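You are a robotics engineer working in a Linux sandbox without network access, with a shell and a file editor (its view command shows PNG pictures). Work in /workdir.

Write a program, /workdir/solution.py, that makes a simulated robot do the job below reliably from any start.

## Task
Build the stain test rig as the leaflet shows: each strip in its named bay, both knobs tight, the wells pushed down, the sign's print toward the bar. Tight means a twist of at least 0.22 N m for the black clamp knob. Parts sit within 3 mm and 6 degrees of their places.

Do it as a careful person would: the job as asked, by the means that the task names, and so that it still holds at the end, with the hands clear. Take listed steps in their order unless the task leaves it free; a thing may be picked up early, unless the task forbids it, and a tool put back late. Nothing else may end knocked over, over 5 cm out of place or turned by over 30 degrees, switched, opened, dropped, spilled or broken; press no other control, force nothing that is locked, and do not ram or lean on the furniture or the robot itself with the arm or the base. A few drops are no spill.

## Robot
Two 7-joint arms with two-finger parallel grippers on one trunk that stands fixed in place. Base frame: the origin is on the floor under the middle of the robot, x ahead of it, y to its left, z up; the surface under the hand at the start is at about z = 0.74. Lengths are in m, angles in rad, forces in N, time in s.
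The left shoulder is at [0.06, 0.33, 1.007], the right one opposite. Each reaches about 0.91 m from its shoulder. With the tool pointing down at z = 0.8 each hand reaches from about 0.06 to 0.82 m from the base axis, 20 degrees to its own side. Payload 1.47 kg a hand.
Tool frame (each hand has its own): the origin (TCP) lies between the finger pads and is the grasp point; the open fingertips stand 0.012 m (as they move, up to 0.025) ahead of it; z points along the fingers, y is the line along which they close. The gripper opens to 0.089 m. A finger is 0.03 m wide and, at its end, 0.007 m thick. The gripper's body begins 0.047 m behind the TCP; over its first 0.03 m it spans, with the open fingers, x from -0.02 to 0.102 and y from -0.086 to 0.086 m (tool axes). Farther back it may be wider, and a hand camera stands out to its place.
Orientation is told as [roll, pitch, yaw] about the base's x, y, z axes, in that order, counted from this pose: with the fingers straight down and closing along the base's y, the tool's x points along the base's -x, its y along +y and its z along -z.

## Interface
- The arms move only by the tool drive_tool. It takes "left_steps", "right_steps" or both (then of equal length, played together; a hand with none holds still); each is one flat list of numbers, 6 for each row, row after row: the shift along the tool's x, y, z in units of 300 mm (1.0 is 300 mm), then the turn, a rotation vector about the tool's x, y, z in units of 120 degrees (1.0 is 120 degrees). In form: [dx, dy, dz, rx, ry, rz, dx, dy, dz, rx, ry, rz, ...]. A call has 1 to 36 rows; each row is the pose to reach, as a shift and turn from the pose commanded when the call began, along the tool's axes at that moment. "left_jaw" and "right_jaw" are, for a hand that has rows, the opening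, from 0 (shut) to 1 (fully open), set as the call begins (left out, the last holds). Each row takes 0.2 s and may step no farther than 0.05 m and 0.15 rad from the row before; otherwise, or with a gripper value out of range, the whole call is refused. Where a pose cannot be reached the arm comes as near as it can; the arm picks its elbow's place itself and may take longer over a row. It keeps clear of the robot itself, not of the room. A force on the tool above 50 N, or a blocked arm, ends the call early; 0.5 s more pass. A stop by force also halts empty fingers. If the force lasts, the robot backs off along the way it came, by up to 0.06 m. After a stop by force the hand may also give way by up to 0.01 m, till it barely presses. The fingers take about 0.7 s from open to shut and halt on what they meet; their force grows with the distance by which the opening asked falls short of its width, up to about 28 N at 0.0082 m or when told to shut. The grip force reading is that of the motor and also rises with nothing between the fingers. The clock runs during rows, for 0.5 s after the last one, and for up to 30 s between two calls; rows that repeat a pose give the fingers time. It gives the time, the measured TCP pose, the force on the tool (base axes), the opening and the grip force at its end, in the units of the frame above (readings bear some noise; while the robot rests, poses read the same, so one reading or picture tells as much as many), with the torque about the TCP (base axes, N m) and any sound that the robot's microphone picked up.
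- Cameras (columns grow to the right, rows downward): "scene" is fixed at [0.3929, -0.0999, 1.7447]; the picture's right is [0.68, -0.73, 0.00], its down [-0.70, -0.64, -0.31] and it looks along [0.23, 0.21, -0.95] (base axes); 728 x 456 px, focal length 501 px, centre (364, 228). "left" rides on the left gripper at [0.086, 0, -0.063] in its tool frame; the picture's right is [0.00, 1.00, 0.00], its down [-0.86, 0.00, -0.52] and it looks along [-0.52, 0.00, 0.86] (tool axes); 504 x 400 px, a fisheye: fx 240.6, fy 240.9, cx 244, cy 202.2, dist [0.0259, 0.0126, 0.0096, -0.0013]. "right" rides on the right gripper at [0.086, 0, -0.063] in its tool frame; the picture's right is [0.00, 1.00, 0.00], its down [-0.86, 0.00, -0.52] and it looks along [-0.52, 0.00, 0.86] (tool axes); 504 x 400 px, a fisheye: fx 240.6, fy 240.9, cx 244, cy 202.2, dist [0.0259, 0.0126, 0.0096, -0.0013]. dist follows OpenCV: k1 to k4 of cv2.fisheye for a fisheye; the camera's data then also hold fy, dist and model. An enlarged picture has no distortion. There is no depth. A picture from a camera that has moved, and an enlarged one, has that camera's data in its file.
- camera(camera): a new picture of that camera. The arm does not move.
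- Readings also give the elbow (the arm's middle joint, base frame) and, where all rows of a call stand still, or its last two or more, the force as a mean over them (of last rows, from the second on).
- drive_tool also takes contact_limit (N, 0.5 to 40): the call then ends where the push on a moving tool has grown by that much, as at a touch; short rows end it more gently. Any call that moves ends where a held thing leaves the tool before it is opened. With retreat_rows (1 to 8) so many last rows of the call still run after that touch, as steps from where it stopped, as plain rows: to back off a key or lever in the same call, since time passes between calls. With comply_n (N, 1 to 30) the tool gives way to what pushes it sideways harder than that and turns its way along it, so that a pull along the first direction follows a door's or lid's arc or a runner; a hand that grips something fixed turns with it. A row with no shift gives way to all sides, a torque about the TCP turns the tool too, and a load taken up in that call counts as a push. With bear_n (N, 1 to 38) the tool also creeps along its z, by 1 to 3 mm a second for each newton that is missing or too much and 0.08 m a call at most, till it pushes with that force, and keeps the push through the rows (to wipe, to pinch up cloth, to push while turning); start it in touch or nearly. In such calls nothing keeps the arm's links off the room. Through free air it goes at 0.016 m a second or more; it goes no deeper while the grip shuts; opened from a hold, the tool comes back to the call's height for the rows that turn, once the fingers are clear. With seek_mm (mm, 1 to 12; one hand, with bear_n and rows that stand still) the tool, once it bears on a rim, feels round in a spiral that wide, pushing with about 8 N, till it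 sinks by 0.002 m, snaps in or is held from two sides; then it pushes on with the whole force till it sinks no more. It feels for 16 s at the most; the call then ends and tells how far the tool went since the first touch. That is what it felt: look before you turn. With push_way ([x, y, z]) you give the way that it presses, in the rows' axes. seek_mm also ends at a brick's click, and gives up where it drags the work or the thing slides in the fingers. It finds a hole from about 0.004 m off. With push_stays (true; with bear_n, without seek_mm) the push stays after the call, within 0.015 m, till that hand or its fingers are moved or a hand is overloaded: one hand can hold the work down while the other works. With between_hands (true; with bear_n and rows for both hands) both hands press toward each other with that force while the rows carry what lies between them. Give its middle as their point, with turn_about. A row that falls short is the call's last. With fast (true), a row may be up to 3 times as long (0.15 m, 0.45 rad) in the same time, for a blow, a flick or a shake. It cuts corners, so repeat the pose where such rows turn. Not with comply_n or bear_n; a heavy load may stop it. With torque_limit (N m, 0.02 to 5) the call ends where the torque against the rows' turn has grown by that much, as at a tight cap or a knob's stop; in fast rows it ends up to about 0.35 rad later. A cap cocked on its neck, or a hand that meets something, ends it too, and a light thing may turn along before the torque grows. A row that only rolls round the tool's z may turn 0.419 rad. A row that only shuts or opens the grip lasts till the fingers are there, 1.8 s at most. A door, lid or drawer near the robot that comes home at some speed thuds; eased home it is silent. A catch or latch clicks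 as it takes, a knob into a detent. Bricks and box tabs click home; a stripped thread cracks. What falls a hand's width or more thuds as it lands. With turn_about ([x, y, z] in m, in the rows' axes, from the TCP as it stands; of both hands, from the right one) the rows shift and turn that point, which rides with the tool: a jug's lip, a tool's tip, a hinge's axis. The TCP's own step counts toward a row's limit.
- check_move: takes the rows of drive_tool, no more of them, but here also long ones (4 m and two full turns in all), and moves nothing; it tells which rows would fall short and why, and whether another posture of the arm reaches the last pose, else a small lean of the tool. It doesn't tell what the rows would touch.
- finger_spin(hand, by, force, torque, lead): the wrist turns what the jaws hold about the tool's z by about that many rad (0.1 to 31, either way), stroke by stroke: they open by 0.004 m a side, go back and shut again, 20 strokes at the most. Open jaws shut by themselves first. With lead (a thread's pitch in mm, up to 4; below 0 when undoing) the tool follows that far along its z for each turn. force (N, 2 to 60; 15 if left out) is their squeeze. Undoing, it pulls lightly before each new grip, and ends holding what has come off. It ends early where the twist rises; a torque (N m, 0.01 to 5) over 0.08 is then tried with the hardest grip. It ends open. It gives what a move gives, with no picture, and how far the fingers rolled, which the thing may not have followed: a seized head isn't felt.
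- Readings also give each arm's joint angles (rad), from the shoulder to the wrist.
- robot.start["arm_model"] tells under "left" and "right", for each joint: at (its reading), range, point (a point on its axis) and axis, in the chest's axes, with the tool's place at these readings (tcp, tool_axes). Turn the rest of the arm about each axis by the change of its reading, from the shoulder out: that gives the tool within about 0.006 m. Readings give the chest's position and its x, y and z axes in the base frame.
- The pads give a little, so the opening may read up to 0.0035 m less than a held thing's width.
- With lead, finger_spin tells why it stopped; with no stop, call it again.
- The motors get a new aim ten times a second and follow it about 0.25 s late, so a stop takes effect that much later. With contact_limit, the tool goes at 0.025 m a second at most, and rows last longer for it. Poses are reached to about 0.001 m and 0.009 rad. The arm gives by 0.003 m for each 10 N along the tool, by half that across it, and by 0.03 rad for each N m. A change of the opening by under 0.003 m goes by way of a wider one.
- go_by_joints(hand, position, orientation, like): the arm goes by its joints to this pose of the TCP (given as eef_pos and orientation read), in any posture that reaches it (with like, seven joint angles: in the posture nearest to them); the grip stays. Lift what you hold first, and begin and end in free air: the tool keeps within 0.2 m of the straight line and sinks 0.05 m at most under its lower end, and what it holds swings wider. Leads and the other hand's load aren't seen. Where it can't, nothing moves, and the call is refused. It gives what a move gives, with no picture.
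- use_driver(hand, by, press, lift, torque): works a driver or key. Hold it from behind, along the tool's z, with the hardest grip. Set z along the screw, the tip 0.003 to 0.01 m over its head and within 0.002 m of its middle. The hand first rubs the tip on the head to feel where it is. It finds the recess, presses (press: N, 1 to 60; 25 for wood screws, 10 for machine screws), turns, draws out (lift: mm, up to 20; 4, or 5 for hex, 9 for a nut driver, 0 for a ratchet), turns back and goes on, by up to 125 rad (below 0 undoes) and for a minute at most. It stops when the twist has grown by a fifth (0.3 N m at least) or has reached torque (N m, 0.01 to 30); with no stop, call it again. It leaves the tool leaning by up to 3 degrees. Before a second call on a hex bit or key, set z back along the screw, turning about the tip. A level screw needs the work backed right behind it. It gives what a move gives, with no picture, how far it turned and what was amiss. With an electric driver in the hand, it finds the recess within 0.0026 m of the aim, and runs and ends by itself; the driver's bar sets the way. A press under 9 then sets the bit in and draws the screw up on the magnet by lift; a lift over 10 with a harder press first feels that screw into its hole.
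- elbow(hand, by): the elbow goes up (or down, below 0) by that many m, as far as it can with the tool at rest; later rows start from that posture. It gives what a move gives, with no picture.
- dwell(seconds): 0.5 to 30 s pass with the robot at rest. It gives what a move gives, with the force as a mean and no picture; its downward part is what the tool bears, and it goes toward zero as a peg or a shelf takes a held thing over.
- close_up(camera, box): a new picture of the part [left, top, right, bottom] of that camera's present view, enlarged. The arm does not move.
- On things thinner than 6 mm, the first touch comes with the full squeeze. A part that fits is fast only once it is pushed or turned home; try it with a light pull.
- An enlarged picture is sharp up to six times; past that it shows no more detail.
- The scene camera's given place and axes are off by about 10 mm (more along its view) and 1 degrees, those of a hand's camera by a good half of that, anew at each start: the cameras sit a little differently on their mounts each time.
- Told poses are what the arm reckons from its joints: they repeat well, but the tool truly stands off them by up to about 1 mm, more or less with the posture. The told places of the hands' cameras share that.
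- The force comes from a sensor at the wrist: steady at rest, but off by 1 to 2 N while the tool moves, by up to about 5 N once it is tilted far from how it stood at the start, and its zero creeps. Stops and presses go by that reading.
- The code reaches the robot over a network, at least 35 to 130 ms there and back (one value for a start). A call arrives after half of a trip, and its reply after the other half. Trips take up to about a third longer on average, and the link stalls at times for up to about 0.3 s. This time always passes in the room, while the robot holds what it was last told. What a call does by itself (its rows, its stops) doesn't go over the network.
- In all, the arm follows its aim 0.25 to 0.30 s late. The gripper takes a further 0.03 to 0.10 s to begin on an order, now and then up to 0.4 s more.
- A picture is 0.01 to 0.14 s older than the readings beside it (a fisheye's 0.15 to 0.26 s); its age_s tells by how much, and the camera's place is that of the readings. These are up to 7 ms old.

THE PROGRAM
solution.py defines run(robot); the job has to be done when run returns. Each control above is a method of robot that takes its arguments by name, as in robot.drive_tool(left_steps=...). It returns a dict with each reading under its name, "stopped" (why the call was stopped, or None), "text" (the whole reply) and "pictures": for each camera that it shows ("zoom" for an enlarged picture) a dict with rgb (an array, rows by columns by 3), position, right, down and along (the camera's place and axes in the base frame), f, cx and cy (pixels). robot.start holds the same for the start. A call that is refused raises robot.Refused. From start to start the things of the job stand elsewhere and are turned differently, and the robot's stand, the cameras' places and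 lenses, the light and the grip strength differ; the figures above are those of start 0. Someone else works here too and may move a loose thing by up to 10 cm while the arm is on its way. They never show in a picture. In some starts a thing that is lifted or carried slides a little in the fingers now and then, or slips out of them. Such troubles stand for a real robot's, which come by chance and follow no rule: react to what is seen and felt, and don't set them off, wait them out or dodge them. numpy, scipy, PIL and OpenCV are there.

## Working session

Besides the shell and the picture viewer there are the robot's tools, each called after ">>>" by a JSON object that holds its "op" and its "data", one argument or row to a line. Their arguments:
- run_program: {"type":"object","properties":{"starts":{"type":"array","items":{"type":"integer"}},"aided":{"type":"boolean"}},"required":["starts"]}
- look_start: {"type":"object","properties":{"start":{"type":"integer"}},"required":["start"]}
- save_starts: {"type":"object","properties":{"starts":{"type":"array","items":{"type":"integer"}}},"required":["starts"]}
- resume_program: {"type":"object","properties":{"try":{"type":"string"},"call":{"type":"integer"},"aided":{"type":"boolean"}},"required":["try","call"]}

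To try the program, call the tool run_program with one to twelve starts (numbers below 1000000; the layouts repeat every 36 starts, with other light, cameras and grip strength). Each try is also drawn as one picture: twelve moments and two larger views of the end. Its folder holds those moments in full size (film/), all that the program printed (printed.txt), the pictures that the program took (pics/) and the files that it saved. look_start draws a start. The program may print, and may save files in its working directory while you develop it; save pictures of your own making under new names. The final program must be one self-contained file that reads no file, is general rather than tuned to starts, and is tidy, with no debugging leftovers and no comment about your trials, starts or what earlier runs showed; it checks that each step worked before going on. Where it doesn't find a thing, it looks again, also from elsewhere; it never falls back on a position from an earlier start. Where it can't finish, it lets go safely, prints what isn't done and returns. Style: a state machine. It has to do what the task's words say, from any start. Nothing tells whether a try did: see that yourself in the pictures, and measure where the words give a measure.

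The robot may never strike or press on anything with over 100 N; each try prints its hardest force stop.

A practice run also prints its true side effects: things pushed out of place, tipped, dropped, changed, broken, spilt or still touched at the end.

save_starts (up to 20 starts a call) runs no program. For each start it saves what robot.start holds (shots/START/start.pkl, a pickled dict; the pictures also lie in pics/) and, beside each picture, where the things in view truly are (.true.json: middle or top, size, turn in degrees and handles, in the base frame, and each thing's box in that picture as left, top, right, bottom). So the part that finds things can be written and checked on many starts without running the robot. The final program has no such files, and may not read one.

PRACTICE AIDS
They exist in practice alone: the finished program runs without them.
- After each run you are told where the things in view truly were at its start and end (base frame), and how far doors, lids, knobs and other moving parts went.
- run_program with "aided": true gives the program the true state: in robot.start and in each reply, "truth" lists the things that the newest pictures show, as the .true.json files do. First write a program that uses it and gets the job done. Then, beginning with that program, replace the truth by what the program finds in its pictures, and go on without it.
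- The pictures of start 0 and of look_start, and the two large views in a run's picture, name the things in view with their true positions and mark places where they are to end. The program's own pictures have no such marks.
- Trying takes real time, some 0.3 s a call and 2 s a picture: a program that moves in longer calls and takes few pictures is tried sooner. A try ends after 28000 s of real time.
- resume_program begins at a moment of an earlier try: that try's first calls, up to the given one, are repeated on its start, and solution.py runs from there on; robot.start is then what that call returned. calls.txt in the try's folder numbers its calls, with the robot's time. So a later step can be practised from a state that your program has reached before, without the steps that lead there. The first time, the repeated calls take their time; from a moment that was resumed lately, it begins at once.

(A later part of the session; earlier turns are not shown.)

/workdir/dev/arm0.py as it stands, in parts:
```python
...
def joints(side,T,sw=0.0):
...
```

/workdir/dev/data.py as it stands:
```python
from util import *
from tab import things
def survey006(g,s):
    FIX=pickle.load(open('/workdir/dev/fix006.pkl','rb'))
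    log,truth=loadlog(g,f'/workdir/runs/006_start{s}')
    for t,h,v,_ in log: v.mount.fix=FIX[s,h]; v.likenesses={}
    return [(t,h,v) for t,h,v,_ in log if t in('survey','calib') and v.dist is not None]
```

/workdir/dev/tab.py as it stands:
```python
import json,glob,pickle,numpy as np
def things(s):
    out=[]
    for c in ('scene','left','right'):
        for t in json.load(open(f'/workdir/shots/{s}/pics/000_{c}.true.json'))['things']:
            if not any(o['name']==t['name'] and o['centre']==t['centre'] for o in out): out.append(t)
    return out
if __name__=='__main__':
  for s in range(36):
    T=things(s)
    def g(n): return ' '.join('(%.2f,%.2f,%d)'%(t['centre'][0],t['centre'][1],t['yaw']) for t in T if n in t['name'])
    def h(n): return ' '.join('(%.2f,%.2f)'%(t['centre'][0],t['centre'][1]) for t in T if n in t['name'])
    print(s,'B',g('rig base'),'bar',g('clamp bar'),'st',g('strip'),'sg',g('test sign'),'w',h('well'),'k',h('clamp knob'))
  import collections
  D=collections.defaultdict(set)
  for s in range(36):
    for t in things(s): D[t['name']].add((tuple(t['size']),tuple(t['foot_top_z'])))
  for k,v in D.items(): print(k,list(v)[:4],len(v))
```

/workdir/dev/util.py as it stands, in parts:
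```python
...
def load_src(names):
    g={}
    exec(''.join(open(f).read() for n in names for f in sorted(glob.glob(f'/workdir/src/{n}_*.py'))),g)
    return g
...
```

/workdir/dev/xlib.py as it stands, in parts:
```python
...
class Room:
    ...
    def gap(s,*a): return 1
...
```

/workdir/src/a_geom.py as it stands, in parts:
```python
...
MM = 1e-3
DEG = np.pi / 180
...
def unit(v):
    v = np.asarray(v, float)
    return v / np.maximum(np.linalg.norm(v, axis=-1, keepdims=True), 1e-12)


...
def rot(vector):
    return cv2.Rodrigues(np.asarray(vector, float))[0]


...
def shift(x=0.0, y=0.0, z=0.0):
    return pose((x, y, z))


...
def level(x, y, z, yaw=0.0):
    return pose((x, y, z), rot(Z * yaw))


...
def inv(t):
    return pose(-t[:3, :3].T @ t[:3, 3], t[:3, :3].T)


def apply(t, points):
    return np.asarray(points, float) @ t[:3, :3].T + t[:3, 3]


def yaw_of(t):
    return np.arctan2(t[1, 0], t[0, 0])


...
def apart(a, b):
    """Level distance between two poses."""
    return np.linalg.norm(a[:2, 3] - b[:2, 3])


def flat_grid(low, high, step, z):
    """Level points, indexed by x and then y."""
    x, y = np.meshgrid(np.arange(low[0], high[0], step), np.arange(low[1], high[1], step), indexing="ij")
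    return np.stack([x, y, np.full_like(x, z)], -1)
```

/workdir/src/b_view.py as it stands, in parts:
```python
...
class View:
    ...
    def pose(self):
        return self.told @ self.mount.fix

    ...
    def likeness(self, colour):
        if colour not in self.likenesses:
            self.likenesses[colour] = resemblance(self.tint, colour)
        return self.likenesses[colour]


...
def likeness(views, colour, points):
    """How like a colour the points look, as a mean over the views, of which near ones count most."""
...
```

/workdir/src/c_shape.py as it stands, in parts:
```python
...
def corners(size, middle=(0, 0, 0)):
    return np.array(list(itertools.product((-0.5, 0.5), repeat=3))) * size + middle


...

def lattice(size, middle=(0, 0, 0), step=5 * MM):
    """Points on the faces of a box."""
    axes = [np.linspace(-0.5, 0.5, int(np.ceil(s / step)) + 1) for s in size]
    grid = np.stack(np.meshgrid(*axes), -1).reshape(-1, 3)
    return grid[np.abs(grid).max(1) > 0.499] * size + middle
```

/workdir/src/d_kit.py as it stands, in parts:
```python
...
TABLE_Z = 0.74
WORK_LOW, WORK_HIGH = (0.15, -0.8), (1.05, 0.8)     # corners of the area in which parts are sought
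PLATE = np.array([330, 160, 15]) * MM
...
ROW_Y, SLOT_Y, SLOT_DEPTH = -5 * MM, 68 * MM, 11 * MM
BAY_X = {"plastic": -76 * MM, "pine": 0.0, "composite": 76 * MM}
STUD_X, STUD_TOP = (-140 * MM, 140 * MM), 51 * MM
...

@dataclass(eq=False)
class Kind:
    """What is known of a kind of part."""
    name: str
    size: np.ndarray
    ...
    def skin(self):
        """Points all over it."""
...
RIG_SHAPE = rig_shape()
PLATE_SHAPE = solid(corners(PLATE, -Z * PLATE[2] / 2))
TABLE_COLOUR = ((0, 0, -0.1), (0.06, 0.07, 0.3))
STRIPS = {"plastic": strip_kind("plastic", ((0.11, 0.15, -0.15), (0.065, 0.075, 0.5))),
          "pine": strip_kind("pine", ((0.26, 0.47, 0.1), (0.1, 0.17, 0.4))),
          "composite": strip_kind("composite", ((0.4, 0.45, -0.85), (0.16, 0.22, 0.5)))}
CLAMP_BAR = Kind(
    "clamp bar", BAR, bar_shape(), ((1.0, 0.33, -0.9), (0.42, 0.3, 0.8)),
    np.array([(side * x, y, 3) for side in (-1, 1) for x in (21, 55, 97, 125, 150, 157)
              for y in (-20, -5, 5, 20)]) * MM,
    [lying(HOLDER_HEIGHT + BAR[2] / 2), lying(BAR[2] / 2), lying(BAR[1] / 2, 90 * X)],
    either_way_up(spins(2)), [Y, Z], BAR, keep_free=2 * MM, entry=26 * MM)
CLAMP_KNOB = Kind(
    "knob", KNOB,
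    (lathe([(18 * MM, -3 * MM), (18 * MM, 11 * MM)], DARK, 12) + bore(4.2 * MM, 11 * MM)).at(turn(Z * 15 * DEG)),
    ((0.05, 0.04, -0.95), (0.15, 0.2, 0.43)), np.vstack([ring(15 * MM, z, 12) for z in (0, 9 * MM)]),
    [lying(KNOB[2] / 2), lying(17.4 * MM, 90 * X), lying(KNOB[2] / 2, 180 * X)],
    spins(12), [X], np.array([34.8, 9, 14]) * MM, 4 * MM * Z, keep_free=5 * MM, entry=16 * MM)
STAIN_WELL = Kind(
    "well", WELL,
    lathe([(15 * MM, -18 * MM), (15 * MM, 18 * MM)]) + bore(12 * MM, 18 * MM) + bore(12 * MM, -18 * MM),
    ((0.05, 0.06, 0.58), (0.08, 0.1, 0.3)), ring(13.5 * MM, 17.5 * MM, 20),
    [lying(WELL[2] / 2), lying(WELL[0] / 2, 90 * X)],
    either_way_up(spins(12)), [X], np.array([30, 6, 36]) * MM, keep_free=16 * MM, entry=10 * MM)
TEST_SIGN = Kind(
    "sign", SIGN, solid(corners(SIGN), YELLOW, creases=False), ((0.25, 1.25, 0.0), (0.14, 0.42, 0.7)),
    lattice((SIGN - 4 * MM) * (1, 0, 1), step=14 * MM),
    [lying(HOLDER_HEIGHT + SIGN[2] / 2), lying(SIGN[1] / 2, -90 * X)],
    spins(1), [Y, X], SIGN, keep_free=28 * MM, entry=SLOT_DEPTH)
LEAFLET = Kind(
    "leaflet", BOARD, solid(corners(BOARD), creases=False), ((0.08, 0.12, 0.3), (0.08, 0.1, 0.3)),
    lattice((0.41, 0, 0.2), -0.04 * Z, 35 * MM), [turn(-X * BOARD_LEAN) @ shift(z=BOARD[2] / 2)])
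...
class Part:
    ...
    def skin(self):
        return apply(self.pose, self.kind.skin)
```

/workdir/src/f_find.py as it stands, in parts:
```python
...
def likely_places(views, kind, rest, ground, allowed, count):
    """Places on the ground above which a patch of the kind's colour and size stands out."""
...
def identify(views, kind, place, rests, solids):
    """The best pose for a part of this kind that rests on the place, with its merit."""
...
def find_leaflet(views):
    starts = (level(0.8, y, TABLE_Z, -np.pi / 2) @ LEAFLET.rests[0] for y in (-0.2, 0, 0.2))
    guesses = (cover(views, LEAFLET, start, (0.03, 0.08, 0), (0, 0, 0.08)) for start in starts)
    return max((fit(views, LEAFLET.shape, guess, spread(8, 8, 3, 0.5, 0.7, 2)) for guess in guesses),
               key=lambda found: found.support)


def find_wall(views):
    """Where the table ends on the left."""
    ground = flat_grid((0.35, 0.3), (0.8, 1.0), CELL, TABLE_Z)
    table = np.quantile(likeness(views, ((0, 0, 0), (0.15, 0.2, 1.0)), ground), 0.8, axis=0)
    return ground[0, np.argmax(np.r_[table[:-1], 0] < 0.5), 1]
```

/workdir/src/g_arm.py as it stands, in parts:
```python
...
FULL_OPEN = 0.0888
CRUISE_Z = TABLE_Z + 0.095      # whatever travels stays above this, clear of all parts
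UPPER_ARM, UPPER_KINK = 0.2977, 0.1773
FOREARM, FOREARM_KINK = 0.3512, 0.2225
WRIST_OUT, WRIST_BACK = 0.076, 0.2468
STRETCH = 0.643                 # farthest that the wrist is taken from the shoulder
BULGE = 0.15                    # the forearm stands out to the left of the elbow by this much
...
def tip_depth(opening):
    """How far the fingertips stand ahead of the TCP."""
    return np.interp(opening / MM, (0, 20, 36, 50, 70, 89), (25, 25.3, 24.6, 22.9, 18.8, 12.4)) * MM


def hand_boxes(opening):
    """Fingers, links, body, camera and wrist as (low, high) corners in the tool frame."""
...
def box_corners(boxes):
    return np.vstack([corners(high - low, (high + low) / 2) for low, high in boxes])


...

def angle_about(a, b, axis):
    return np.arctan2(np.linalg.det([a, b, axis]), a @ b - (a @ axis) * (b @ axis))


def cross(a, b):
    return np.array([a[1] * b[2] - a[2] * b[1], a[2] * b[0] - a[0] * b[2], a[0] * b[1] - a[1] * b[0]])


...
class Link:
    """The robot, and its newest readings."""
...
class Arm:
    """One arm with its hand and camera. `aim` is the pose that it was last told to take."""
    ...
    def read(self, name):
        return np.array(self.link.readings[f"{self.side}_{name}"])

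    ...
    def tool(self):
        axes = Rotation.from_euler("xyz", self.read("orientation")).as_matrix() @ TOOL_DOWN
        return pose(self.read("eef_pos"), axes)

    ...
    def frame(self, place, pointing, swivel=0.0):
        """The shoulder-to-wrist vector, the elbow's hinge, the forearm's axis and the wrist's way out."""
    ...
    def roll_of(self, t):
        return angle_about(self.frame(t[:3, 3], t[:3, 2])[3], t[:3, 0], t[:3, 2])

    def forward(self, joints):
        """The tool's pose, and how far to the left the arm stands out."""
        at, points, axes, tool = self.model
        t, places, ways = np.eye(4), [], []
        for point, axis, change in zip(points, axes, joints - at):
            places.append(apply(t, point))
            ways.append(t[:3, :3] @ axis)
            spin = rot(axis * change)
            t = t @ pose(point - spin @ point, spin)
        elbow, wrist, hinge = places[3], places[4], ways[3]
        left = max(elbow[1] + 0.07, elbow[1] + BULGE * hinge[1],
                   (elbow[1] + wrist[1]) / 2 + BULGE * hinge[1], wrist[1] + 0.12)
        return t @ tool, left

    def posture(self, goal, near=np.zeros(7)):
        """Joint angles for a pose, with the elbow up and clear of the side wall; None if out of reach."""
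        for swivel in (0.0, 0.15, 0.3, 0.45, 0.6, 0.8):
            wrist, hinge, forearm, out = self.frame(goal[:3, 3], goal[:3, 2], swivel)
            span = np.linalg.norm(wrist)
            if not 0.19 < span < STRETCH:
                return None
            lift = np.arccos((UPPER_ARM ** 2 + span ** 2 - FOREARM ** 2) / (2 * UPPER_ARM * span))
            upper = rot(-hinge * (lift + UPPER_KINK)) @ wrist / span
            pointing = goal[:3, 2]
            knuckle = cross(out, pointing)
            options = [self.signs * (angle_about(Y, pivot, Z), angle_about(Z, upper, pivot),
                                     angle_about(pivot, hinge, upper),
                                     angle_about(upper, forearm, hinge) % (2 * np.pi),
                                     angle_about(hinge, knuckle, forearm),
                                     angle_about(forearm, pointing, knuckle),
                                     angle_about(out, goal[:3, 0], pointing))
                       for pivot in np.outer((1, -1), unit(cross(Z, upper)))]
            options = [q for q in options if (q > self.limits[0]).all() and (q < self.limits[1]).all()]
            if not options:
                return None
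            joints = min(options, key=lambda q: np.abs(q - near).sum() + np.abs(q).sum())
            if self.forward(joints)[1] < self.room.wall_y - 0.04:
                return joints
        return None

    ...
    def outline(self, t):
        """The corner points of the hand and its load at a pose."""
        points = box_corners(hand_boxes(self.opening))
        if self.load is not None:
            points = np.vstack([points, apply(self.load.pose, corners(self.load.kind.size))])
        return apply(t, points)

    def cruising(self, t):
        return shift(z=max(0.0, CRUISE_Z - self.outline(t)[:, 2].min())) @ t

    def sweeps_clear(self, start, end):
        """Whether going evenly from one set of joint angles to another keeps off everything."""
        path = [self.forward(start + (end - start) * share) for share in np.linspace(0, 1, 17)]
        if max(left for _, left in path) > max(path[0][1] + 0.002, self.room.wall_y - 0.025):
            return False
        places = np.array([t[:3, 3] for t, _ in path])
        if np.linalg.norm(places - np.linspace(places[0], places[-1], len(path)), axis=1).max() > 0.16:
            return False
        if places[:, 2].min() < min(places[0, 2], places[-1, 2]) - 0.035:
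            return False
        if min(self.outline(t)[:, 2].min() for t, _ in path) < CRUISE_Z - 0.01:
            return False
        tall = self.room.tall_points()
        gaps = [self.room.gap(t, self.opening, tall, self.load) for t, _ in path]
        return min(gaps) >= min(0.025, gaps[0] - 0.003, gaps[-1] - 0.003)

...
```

```bash
cd /workdir && python - <<'E'
s=open('src/d_kit.py').read()
s=s.replace("TABLE_COLOUR =","""RIG_SKIN = np.vstack([lattice(PLATE, -Z * PLATE[2] / 2),
                      np.linspace(RIG_SHAPE.edges[:, 0], RIG_SHAPE.edges[:, 1], 5).reshape(-1, 3)])
TABLE_COLOUR =""")
open('src/d_kit.py','w').write(s)
s=open('src/g_arm.py').read()
s=s.replace('''def angle_about(''','''def gap(tool, opening, points, load=None, upright=1.0):
    """The distance, up to 40 mm, from the hand and its load to the points; height counts `upright` times."""
    bodies = [(tool, hand_boxes(opening))]
    if load is not None:
        bodies.append((tool @ load.pose, np.outer((-0.5, 0.5), load.kind.size)[None]))
    least = 0.04
    for t, boxes in bodies:
        local = apply(inv(t), points)
        local = local[((local > boxes[:, 0].min(0) - least) & (local < boxes[:, 1].max(0) + least)).all(1), None]
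        ways = (local - np.clip(local, boxes[:, 0], boxes[:, 1])) @ t[:3, :3].T * (1, 1, upright)
        least = np.linalg.norm(ways, axis=-1).min(initial=least)
    return least


def angle_about(''')
s=s.replace("self.room.gap(t, self.opening, tall, self.load)","gap(t, self.opening, tall, self.load)")
s=s.replace("""            if self.forward(joints)[1] < self.room.wall_y - 0.04:
""","""            reached, left = self.forward(joints)
            if np.abs(reached - goal).max() > 0.012 or joints[5] < 0.2:
                return None
            if left < self.room.wall_y - 0.04:
""")
open('src/g_arm.py','w').write(s)
E
cat > src/h_room.py <<'E'
# ------------------------------------------------------------------ the room

SURE, LIKELY = 0.6, 0.42        # merits at which a search for a part ends, and at which it is worth a close look


class Room:
    """Where things are, as far as they have been seen."""

    def __init__(self):
        self.wall_y = SHOULDER_Y + 0.17     # until the wall is seen, the left arm keeps this close
        self.rig = None
        self.leaflet = None
        self.parts = []
        self.mistaken = []
        self.ground = flat_grid(WORK_LOW, WORK_HIGH, CELL, TABLE_Z)
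        self.bare = np.zeros(self.ground.shape[:2], bool)
        self.clutter = self.bare.copy()
        self.table = self.bare.copy()

    def loose(self, kind):
        return [part for part in self.parts if part.kind is kind and not part.built_in]

    def solids(self, without=None):
        """What may hide a part from a camera."""
        things = [part for part in self.parts + [self.leaflet] if part not in (None, without)]
        return [planes for part in things for planes in part.solids]

    def tall_points(self):
        wall = lattice((0.8, 0, 0.5), (0.6, self.wall_y, TABLE_Z + 0.25), 0.02)
        return wall if self.leaflet is None else np.vstack([wall, self.leaflet.skin])

    def points(self, place, without=None):
        """Points on all that stands near a place."""
        clouds = [self.tall_points(), apply(self.rig, RIG_SKIN), self.ground[self.clutter] + 0.024 * Z]
        points = np.vstack(clouds + [part.skin for part in self.parts if part is not without])
        return points[np.linalg.norm(points - place, axis=1) < 0.33]

    def footprint(self, points, margin):
        cells = np.rint((points[:, :2] - WORK_LOW) / CELL).astype(np.int32)
        mask = cv2.fillConvexPoly(np.zeros(self.bare.shape, np.uint8), cv2.convexHull(cells[:, ::-1].copy()), 1)
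        return cv2.distanceTransform(1 - mask, cv2.DIST_L2, 5) <= margin / CELL

    def taken(self, margin):
        """The ground under the parts."""
        return np.any([self.footprint(part.skin, margin) for part in self.parts] + [~self.table], 0)

    def under_rig(self, margin):
        return self.footprint(apply(self.rig, corners(PLATE)), margin)

    def free_spots(self, part, wish):
        """Bare places with room for the part, those nearest the wish first."""
        free = (self.bare | self.footprint(part.skin, 0.025)) & ~self.clutter & self.table & ~self.under_rig(0.01)
        for other in self.parts:
            if other is not part:
                free &= ~self.footprint(other.skin, 0.01)
        needed = min(part.kind.size.max() / 2 + 0.035, 0.165)
        spots = self.ground[ndimage.distance_transform_edt(free) * CELL > needed]
        spots = spots[np.argsort(np.linalg.norm(spots[:, :2] - wish[:2], axis=1))]
        while len(spots):
            yield spots[0]
            spots = spots[np.linalg.norm(spots - spots[0], axis=1) > 0.09]

    def move_rig(self, at):
        at = level(*at[:2, 3], TABLE_Z + PLATE[2], yaw_of(at))
        for part in self.parts:
            if part.built_in:
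                part.pose = at @ inv(self.rig) @ part.pose
        self.rig = at

    def map_bounds(self, views):
        """Find the wall, the leaflet and the part of the table in front of them."""
        self.wall_y = find_wall(views)
        like = ndimage.binary_opening(likeness(views, TABLE_COLOUR, self.ground) > 0.5, iterations=5)
        labels = ndimage.label(ndimage.binary_dilation(like, iterations=3))[0] * like
        large = (np.bincount(labels.ravel()) * CELL ** 2 > 0.05)[labels] & like
        self.table = ndimage.binary_erosion(self.footprint(self.ground[large], 0), iterations=2)
        found = find_leaflet(views)
        if found.support > 0.35:
            self.leaflet = Part(LEAFLET, found.pose)
            board = self.leaflet.skin
            self.table &= ~self.footprint(np.vstack([board, board + 0.3 * X]), 5 * MM)

    def find_parts(self, views, area):
        """Forget the loose parts in an area of the ground, and find what lies there now."""
        self.parts = [part for part in self.parts
                      if part.built_in or not (area & self.footprint(part.pose[None, :3, 3], 0)).any()]
        for thorough in (False, True):
            for kind, count in NEEDED.items():
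                missing = count - sum(part.kind is kind for part in self.parts)
                if missing:
                    self.find_kind(views, area, kind, missing, thorough)
        flat = likeness(views, TABLE_COLOUR, self.ground)
        raised = np.max([likeness([view], TABLE_COLOUR, self.ground + 0.014 * Z) for view in views], 0)
        clutter = ndimage.binary_opening((raised < 0.3) & ~self.taken(0.02) & ~self.under_rig(0.012), iterations=2)
        self.bare[area], self.clutter[area] = (ndimage.median_filter(flat, 3) > 0.45)[area], clutter[area]

    def find_kind(self, views, area, kind, count, thorough):
        """Add up to `count` parts: as they are laid out or, if thorough, lying anyhow."""
        on_rig = self.under_rig(0)
        allowed = area & ~self.taken(0) & ~on_rig
        solids = self.solids() + PLATE_SHAPE.at(self.rig).solids
        options = [identify(views, kind, place, [rest], solids)
                   for rest in kind.rests[:None if thorough else 1]
                   for place in likely_places(views, kind, rest, self.ground, allowed, 2 * count + 2)]
        for score, at in sorted(options, key=lambda option: -option[0]):
            others = self.parts + [part for part in self.mistaken if part.kind is kind]
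            if count and score > (LIKELY if thorough else SURE) and all(apart(at, p.pose) > 0.02 for p in others):
                self.parts.append(Part(kind, at))
                count -= 1


E
cat > src/i_plan.py <<'E'
# ------------------------------------------------------------------ planning grasps

TILTS = np.array([0, 8, -8, 16, -16, 24, -24, 32, -32, 40, -40, 50, -50, 58, -58, 66, -66]) * DEG


@dataclass
class Move:
    """One arm carries a part from `start` to `end`; `hold` is the tool's pose in the part's frame."""
    arm: Arm
    start: np.ndarray
    end: np.ndarray
    hold: np.ndarray
    width: float
    opening: float
    cost: float


def underside(at):
    """The axis of a part that points most nearly down."""
    down = -at[2, :3]
    return np.sign(down) * (np.arange(3) == np.argmax(np.abs(down)))


def slant(axes):
    return np.arccos(np.clip(-axes[2, 2], -1, 1))


def grips(kind, at, leans):
    """Ways to close on a part: its pose or a twin of that, the closing line and the tool's axes there."""
    tried = []
    for twin, line, side in itertools.product(kind.twins, kind.closings, (1, -1)):
        start, closing = at @ twin, side * line
        way, down = start[:3, :3] @ closing, -start[2, :3]
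        if abs(way[2]) > 0.45 or any(way @ other > 0.999 for other in tried):
            continue
        if line is not kind.closings[0] and abs(down @ kind.closings[0]) < 0.45:
            continue
        tried.append(way)
        for tilt, lean in itertools.product(TILTS, leans):
            ahead = rot(closing * tilt) @ unit(down - closing * (closing @ down))
            yield start, closing, np.column_stack([cross(closing, ahead), closing, ahead]) @ rot(X * lean), lean


def hold_for(kind, closing, axes, undersides):
    """The tool's pose on a part that gives the pads the best purchase, with the fingers off its supports."""
    width = abs(kind.patch @ closing)
    patch = lattice(np.minimum(kind.patch, 0.09) * (1 - np.abs(closing)), kind.centre, 2 * MM, inside=True)
    across = np.linspace(-0.024, 0.024, 25)[:, None] * axes[:, 0] + kind.centre
    depth = np.full(len(across), 0.012)
    for down in undersides:
        half = abs(kind.size @ down) / 2
        free = kind.keep_free if down[2] else min(2.5 * MM, half / 3)
        corner = 15.5 * MM * abs(axes[:, 0] @ down) + (width / 2 + 0.012) * abs(axes[:, 1] @ down)
        depth = np.minimum(depth, (half - free - corner - across @ down) / max(axes[:, 2] @ down, 0.05))
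    tips = across + depth[:, None] * axes[:, 2]
    local = (patch - tips[:, None]) @ axes
    touched = (np.abs(local[..., 0]) < 15 * MM) & (local[..., 2] < -0.5 * MM) & (local[..., 2] > -0.03)
    area = touched.sum(1)
    off = touched @ patch / np.maximum(area, 1)[:, None] - kind.centre
    lever = np.linalg.norm(off * (1 - np.abs(undersides[-1])), axis=1)
    best = np.argmax(area / (1 + (lever / 0.008) ** 2) - 20 * np.linalg.norm(across - kind.centre, axis=1))
    return pose(tips[best] - axes[:, 2] * (tip_depth(width) + MM), axes) if area[best] > 5 else None


def clearance(arm, tool, opening, points):
    """The room round the hand as it comes down on a pose; 0 if the arm cannot go that way."""
    if apply(tool, box_corners(hand_boxes(opening)[8:]))[:, 2].min() < TABLE_Z + 6 * MM:
        return 0.0
    if arm.posture(tool) is None or arm.posture(shift(z=CRUISE_Z - TABLE_Z + 5 * MM) @ tool) is None:
        return 0.0
    return min(gap(shift(z=up) @ tool, opening, points, upright=4) for up in (0, 0.015, 0.035, 0.07))


def best_move(arms, room, part, at, ends, steepest, leans=(0.0,)):
    """The easiest way to carry a part that lies at a pose to one of the ends, or None."""
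    kind, options, best = part.kind, [], None
    for (start, closing, axes, lean), end in itertools.product(grips(kind, at, leans), ends):
        slants = np.array([slant(start[:3, :3] @ axes), slant(end[:3, :3] @ axes)])
        if slants[0] < TILTS.max() + 0.1 and slants[1] < steepest:
            options.append(((slants + slants ** 2).sum() + 10 * abs(lean), start, end, closing, axes))
    here, there = room.points(at[:3, 3], part), room.points(ends[0][:3, 3], part)
    holds, rooms = {}, {}

    def room_at(arm, tool, opening, points):
        key = (arm.side, opening, *tool[:3].round(3).ravel())
        if key not in rooms:
            rooms[key] = clearance(arm, tool, opening, points)
        return rooms[key]

    for base, start, end, closing, axes in sorted(options, key=lambda option: option[0]):
        if best is not None and base > best.cost:
            break
        width, undersides = abs(kind.patch @ closing), (underside(start), underside(end))
        key = tuple(np.vstack([axes, *undersides]).round(2).ravel())
        if key not in holds:
            hold = hold_for(kind, closing, axes, undersides)
            holds[key] = hold if hold is not None and gap(hold, width + 0.03, kind.skin) > 4 * MM else None
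        if holds[key] is None:
            continue
        pick, put = start @ holds[key], end @ holds[key]
        for (rank, arm), (spare, worry) in itertools.product(enumerate(arms), ((0.016, 0), (0.009, 0.3))):
            opening = min(width + spare, FULL_OPEN)
            first = room_at(arm, pick, opening, here)
            second = first > 3 * MM and room_at(arm, put, width + RELEASE, there)
            if second > 3 * MM:
                cost = (base + worry + 0.1 * rank + sum(max(0, 1 - g / 0.012) ** 2 for g in (first, second))
                        + 0.02 * (arm.roll_of(pick) ** 2 + arm.roll_of(put) ** 2)
                        + 0.5 * np.linalg.norm(at[:3, 3] - arm.shoulder) - 0.3)
                if best is None or cost < best.cost:
                    best = Move(arm, start, end, holds[key], width, opening, cost)
    return best


def final_move(arms, room, part, at, goal):
    return best_move(arms, room, part, at, [goal @ twin for twin in part.kind.twins], 42 * DEG)


E
python - <<'E'
s=open('/workdir/src/c_shape.py').read()
s=s.replace('''step=5 * MM):
    """Points on the faces of a box."""''','''step=5 * MM, inside=False):
    """Points on the faces of a box, or all through it."""''').replace("grid[np.abs(grid).max(1) > 0.499]","grid[(np.abs(grid).max(1) > 0.499) | inside]")
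open('/workdir/src/c_shape.py','w').write(s)
s=open('/workdir/src/g_arm.py').read()
s=s.replace("UPPER_ARM, UPPER_KINK =","RELEASE = 8 * MM                # the jaws open by this much to let go\nSHOULDER_Y = 0.33\nUPPER_ARM, UPPER_KINK =")
open('/workdir/src/g_arm.py','w').write(s)
s=open('/workdir/src/d_kit.py').read()
s=s.replace('''

@dataclass(eq=False)
class Part:''','''NEEDED = {CLAMP_BAR: 1, TEST_SIGN: 1, **dict.fromkeys(STRIPS.values(), 1), STAIN_WELL: 3, CLAMP_KNOB: 2}


@dataclass(eq=False)
class Part:''')
open('/workdir/src/d_kit.py','w').write(s)
E
cat > dev/p1.py <<'E'
from data import *
import time,types
g=load_src('abcdefghi'); globals().update({k:v for k,v in g.items() if not k.startswith('__')})
def world(s):
    T=things(s); room=Room(); link=Link(types.SimpleNamespace(start=pickle.load(open(f'shots/{s}/start.pkl','rb'))))
    arms=[Arm(link,h,room) for h in('left','right')]
    P=lambda n:[level(*t['centre'],t['yaw']*DEG) for t in T if n in t['name']]
    if not P('rig base'): return None,None
    room.rig=P('rig base')[0]; room.rig[2,3]=.755
    room.wall_y=(P('letter tile')[0][1,3]+1.07) if P('letter tile') else .55
    bar=(P('clamp bar')+P('bar rest'))[0]
    L=[l for l in P('leaflet') if l[1,3]>-.4]
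    L=level(*L[0][:2,3],.74,yaw_of(L[0]))@shift(0,-.09) if L else level(bar[0,3]+.075,bar[1,3],.74,-np.pi/2)
    room.leaflet=Part(LEAFLET,L@LEAFLET.rests[0])
    for k,n in ((CLAMP_BAR,'clamp bar'),(TEST_SIGN,'test sign'),(STRIPS['plastic'],'plastic'),(STRIPS['pine'],'pine test'),(STRIPS['composite'],'composite'),(CLAMP_KNOB,'knob'),(STAIN_WELL,'well')):
        room.parts+=[Part(k,p) for p in P(n)]
    G=room.ground; room.table=(G[...,0]>.2)&(G[...,0]<1.04)&(G[...,1]<room.wall_y)&~room.footprint(room.leaflet.skin,.005); room.bare=room.table&(G[...,1]>room.wall_y-1.04)&~room.taken(.005)
    return room,arms
STEPS=[(STRIPS[n],shift(x,ROW_Y,.0125)) for n,x in BAY_X.items()]+[(CLAMP_BAR,shift(0,ROW_Y,.03))]+[(CLAMP_KNOB,shift(x,ROW_Y,.046)) for x in STUD_X]+[(STAIN_WELL,shift(x,ROW_Y,.043)) for x in BAY_X.values()]+[(TEST_SIGN,shift(0,SLOT_Y,.03))]
if __name__=='__main__':
  for s in range(int(sys.argv[1]),int(sys.argv[2])):
    room,arms=world(s); o=[]; t=time.time()
    if room is None: continue
    for k,loc in STEPS:
        if not room.loose(k): o.append('-'); continue
        p=room.loose(k)[0]; m=final_move(arms,room,p,p.pose,room.rig@loc)
        o.append('%s%d'%(m.arm.side[0],round(slant((m.start@m.hold)[:3,:3])/DEG))+('n' if m.opening-m.width<.01 else '') if m else 'NO:%s(%.2f,%.2f,%d)'%(k.name[:4],*p.pose[:2,3],yaw_of(p.pose)/DEG))
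        p.pose=room.rig@loc; p.built_in=True
    reach=[min(np.linalg.norm((apply(room.rig,(x,0,0))-a.shoulder)[:2]) for a in arms) for x in STUD_X]
    lf=min(np.linalg.norm((room.leaflet.skin[room.leaflet.skin[:,2]>.86]-apply(room.rig,(x,0,0)))[:,:2],axis=1).min() for x in STUD_X)
    print(s,*o,'| %.2f %.2f %.0fs'%(max(reach),lf,time.time()-t))
E
export OMP_NUM_THREADS=1; python dev/p1.py 0 18 > /tmp/a.txt 2>&1 & python dev/p1.py 18 36 >/tmp/b.txt 2>&1; wait; cat /tmp/a.txt /tmp/b.txt
```

```text
0 l0 l0 NO:comp(0.81,0.34,-103) l0 l0 r0 r8 r0 l0 l0 | 0.62 0.26 3s
1 l0 l0 l0 l16 l0 l0 r8 r0 r0 NO:sign(0.77,0.31,-93) | 0.59 0.26 2s
2 l0 l0 l0 r8 r0 r0 r0 r0 r0 l16 | 0.54 0.34 2s
3 l0 l0 NO:comp(0.86,0.16,127) r0 r0 r0 r0 r0 r0 l0 | 0.61 0.24 2s
4 l8 l0 l8 r16 r0 r0 r0 r0 r0 l0 | 0.62 0.24 2s
5 l0 l0 l0 l8 r32 r0 l0 l0 l0 l0 | 0.61 0.26 2s
6 l0 l0 l0 l32 r0 r0 l0 r0 r0 l0 | 0.63 0.24 2s
7 l0 l0 l8 r16 r0 r0 r0 r0 r0 l0 | 0.67 0.23 2s
8 l0 l0 l8 r32 r24 r0 r0 r0 r0 l24 | 0.62 0.26 2s
9 l0 l0 l0 l24 r0 r0 r0 r0 r0 l8 | 0.58 0.26 2s
10 l0 l0 l16 r24 r0 r0 r0 r0 r0 l16 | 0.61 0.28 2s
11 l0 l0 l0 l24 r0 r0 r8 r0 l0 l0 | 0.67 0.21 2s
12 l0 l0 l0 l24 l0 r0 r0 r0 r0 l0 | 0.59 0.26 2s
13 l0 NO:pine(0.61,0.51,-113) l0 l24 l0 r0 l0 r0 r0 l0 | 0.58 0.27 2s
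14 l0 l0 l0 r8 r0 r0 r0 r0 r0 r40 | 0.57 0.28 2s
15 l0 l0 l0 r8 r0 r0 r0 r32 r0 NO:sign(0.76,0.20,-102) | 0.63 0.21 2s
16 l0 l0 l0 l0 l0 r0 l0 r0 r0 l0 | 0.59 0.24 2s
17 l0 l24 l0 l16 l0 r0 r8 r0 r0 l0 | 0.55 0.27 2s
18 l0 l0 l0 l32 r24 r0 l0 r0 l0 l0 | 0.61 0.27 2s
19 l0 l0 r0 r24 l0 r0 r0 r0 r0 l8 | 0.59 0.26 2s
20 l0 l0 l0 r8 r0 r0 r0 r0 NO:well(0.83,-0.19,67) l0 | 0.62 0.23 2s
21 l0 l0 l0 l32 l0 r0 r0 r0 r0 l0 | 0.58 0.26 2s
22 l0 l0 l0 r8 r0 r0 r0 r0 r0 l0 | 0.64 0.21 2s
23 l0 l0 l0 r8 r0 r0 NO:well(0.81,-0.21,113) r0 r0 l0 | 0.52 0.27 2s
24 l0 l0 l8 r32 r0 r0 r0 r0 r0 l0 | 0.53 0.37 2s
25 l0 l8 l0 r24 r8 r0 r0 r0 r0 l0 | 0.58 0.27 2s
26 l0 l0 l16 r0 r0 r0 r16 r0 r0 r16 | 0.62 0.26 2s
27 l0 l0 r0 r24 r0 r0 r0 l0 r0 l16 | 0.60 0.26 2s
28 l0 l0 l0 r32 r0 r0 r0 l0 r0 l0 | 0.66 0.21 2s
29 l0 l8 l0 l24 l0 r0 r0 r0 l0 l0 | 0.58 0.26 2s
30 l8 l0 l0 l40 r8 r0 r0 r0 l0 l0 | 0.58 0.27 2s
31 l0 l0 l0 l24 r0 r0 r0 r0 NO:well(0.81,-0.21,5) l0 | 0.50 0.34 2s
32 l0 l0 r0 r0 r0 r0 r0 r0 r0 l24 | 0.61 0.29 2s
33 l0 l0 l0 r16 r0 r0 r0 r0 r0 l0 | 0.62 0.26 2s
34 l0 l0 r0 r16 r0 r0 r0 r0 r8 l24 | 0.62 0.26 2s
35 l0 l0 l0 l32 r0 r0 r0 r0 r8 l0 | 0.62 0.28 2s
```

```bash
cd /workdir && python - <<'E'
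s=open('src/g_arm.py').read()
s=s.replace("STRETCH = 0.643 ","STRETCH = 0.646 ")
s=s.replace('''        return shift(z=max(0.0, CRUISE_Z - self.outline(t)[:, 2].min())) @ t
''','''        return self.raised(t, max(0.0, CRUISE_Z - self.outline(t)[:, 2].min()))
''')
s=s.replace('''    def forward(self''','''    def raised(self, t, height):
        """The pose that much higher, drawn in as far as the arm's reach requires."""
        t = shift(z=height) @ t
        for _ in range(3):
            wrist = self.frame(t[:3, 3], t[:3, 2])[0]
            beyond = np.linalg.norm(wrist) - STRETCH
            if beyond > 0:
                t = pose(-(beyond + 2 * MM) * unit(wrist * (1, 1, 0))) @ t
        return t

    def forward(self''')
open('src/g_arm.py','w').write(s)
s=open('src/i_plan.py').read()
s=s.replace('''    if arm.posture(tool) is None or arm.posture(shift(z=CRUISE_Z - TABLE_Z + 5 * MM) @ tool) is None:
        return 0.0
    return min(gap(shift(z=up) @ tool, opening, points, upright=4) for up in (0, 0.015, 0.035, 0.07))''','''    if any(arm.posture(t) is None for t in (tool, shift(z=STRAIGHT_DOWN) @ tool, arm.raised(tool, 0.1))):
        return 0.0
    return min(gap(arm.raised(tool, up), opening, points, upright=4) for up in (0, 0.015, 0.035, 0.07))''')
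s=s.replace("TILTS = ","STRAIGHT_DOWN = 0.036           # the last stretch of the way down onto a part\nTILTS = ")
open('src/i_plan.py','w').write(s)
E
cat > dev/p2.py <<'E'
from p1 import *
for s,k,xy in ((0,STRIPS['composite'],(.81,.34)),(3,STRIPS['composite'],(.86,.16)),(13,STRIPS['pine'],(.6,.5)),(20,STAIN_WELL,(.83,-.19)),(23,STAIN_WELL,(.81,-.21)),(1,TEST_SIGN,(0,0)),(15,TEST_SIGN,(0,0))):
    room,arms=world(s); p=min(room.loose(k),key=lambda p:np.linalg.norm(p.pose[:2,3]-xy)); print(s,room.wall_y,apply(room.leaflet.pose,[(-.21,0,-.145),(.21,0,-.145)]).ravel())
    a=arms[0] if p.pose[1,3]>0 else arms[1]; o=[]
    for start,c,axes,_ in grips(k,p.pose,(0,)):
        if slant(start[:3,:3]@axes)>.9: continue
        h=hold_for(k,c,axes,(underside(start),))
        if h is None: o.append('H'); continue
        t=start@h
        if a.posture(t) is None: o.append('.' if np.linalg.norm(a.frame(t[:3,3],t[:3,2])[0])>STRETCH else 'j'); continue
        o.append(' %d:%d:%.0f '%(round(slant(t)/DEG*np.sign(t[2,0])),a.posture(a.raised(t,.1)) is not None,1e3*gap(t,abs(k.patch@c)+.009,room.points(t[:3,3],p),upright=4)))
    print('  ',''.join(o)[:600])
E
python dev/p2.py
```

```text
0 0.6900000000000001 [ 0.799  0.318  0.74   0.799 -0.102  0.74 ]
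   . 8:1:0 . 16:1:0 . 24:1:0 . 32:1:0 .j.j...j.j. -24:1:0 . -32:1:0 .j.j
3 0.4900000000000001 [ 0.8037  0.0747  0.74    0.8184 -0.345   0.74  ]
   ............ -50:1:0 ........... 50:1:0 .
13 0.55 [ 0.822  0.228  0.74   0.822 -0.192  0.74 ]
   jjjjjjjjjj.j.jjjjjjjjj.j.j
20 0.5900000000000001 [ 0.79  0.17  0.74  0.79 -0.25  0.74]
   ...... -24:1:0 . -32:1:0 . -40:1:0 .j..... 24:1:0 . 32:1:0 . 40:1:0 .j.......j.j.j.j..... 24:1:0 . 32:1:0 .j.j....... -24:1:0 . -32:1:0 .j.j..... 24:1:0 . 32:1:0 .j.j........... -40:1:0 . -50:1:0 ......... 40:1:0 . 50:1:0 .....................................................
23 0.5900000000000001 [ 0.779  0.184  0.74   0.779 -0.236  0.74 ]
   ....j. -24:1:0 . -32:1:0 .j.j... 16:1:0 . 24:1:0 . 32:1:0 .j.j..... -16:1:0 . -24:1:0 . -32:1:0 . -40:1:0 . -50:1:0 ... 16:1:0 . 24:1:0 . 32:1:0 . 40:1:0 . 50:1:0 ........................................................ 16:1:0 . 24:1:0 . 32:1:0 . 40:1:0 . 50:1:0 ..... -16:1:0 . -24:1:0 . -32:1:0 . -40:1:0 . -50:1:0 ... 16:1:0 . 24:1:0 . 32:1:0 .j.j..... -16:0:0 . -24:1:0 . -32:1:0 .j.j
1 0.6400000000000001 [ 0.806  0.269  0.74   0.806 -0.151  0.74 ]
    0:1:25  8:1:25  -8:1:30  16:1:22  -16:1:33  24:1:22 ....... 0:1:25  8:1:30  -8:1:25  16:1:33  -16:1:22 . -24:1:22 ......
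15 0.4900000000000001 [ 0.813  0.116  0.74   0.813 -0.304  0.74 ]
    0:1:40  8:1:40  -8:1:40  16:1:40  -16:1:40  24:1:40 ....... 0:1:40  8:1:40  -8:1:40  16:1:40  -16:1:40 . -24:1:40 ......
```

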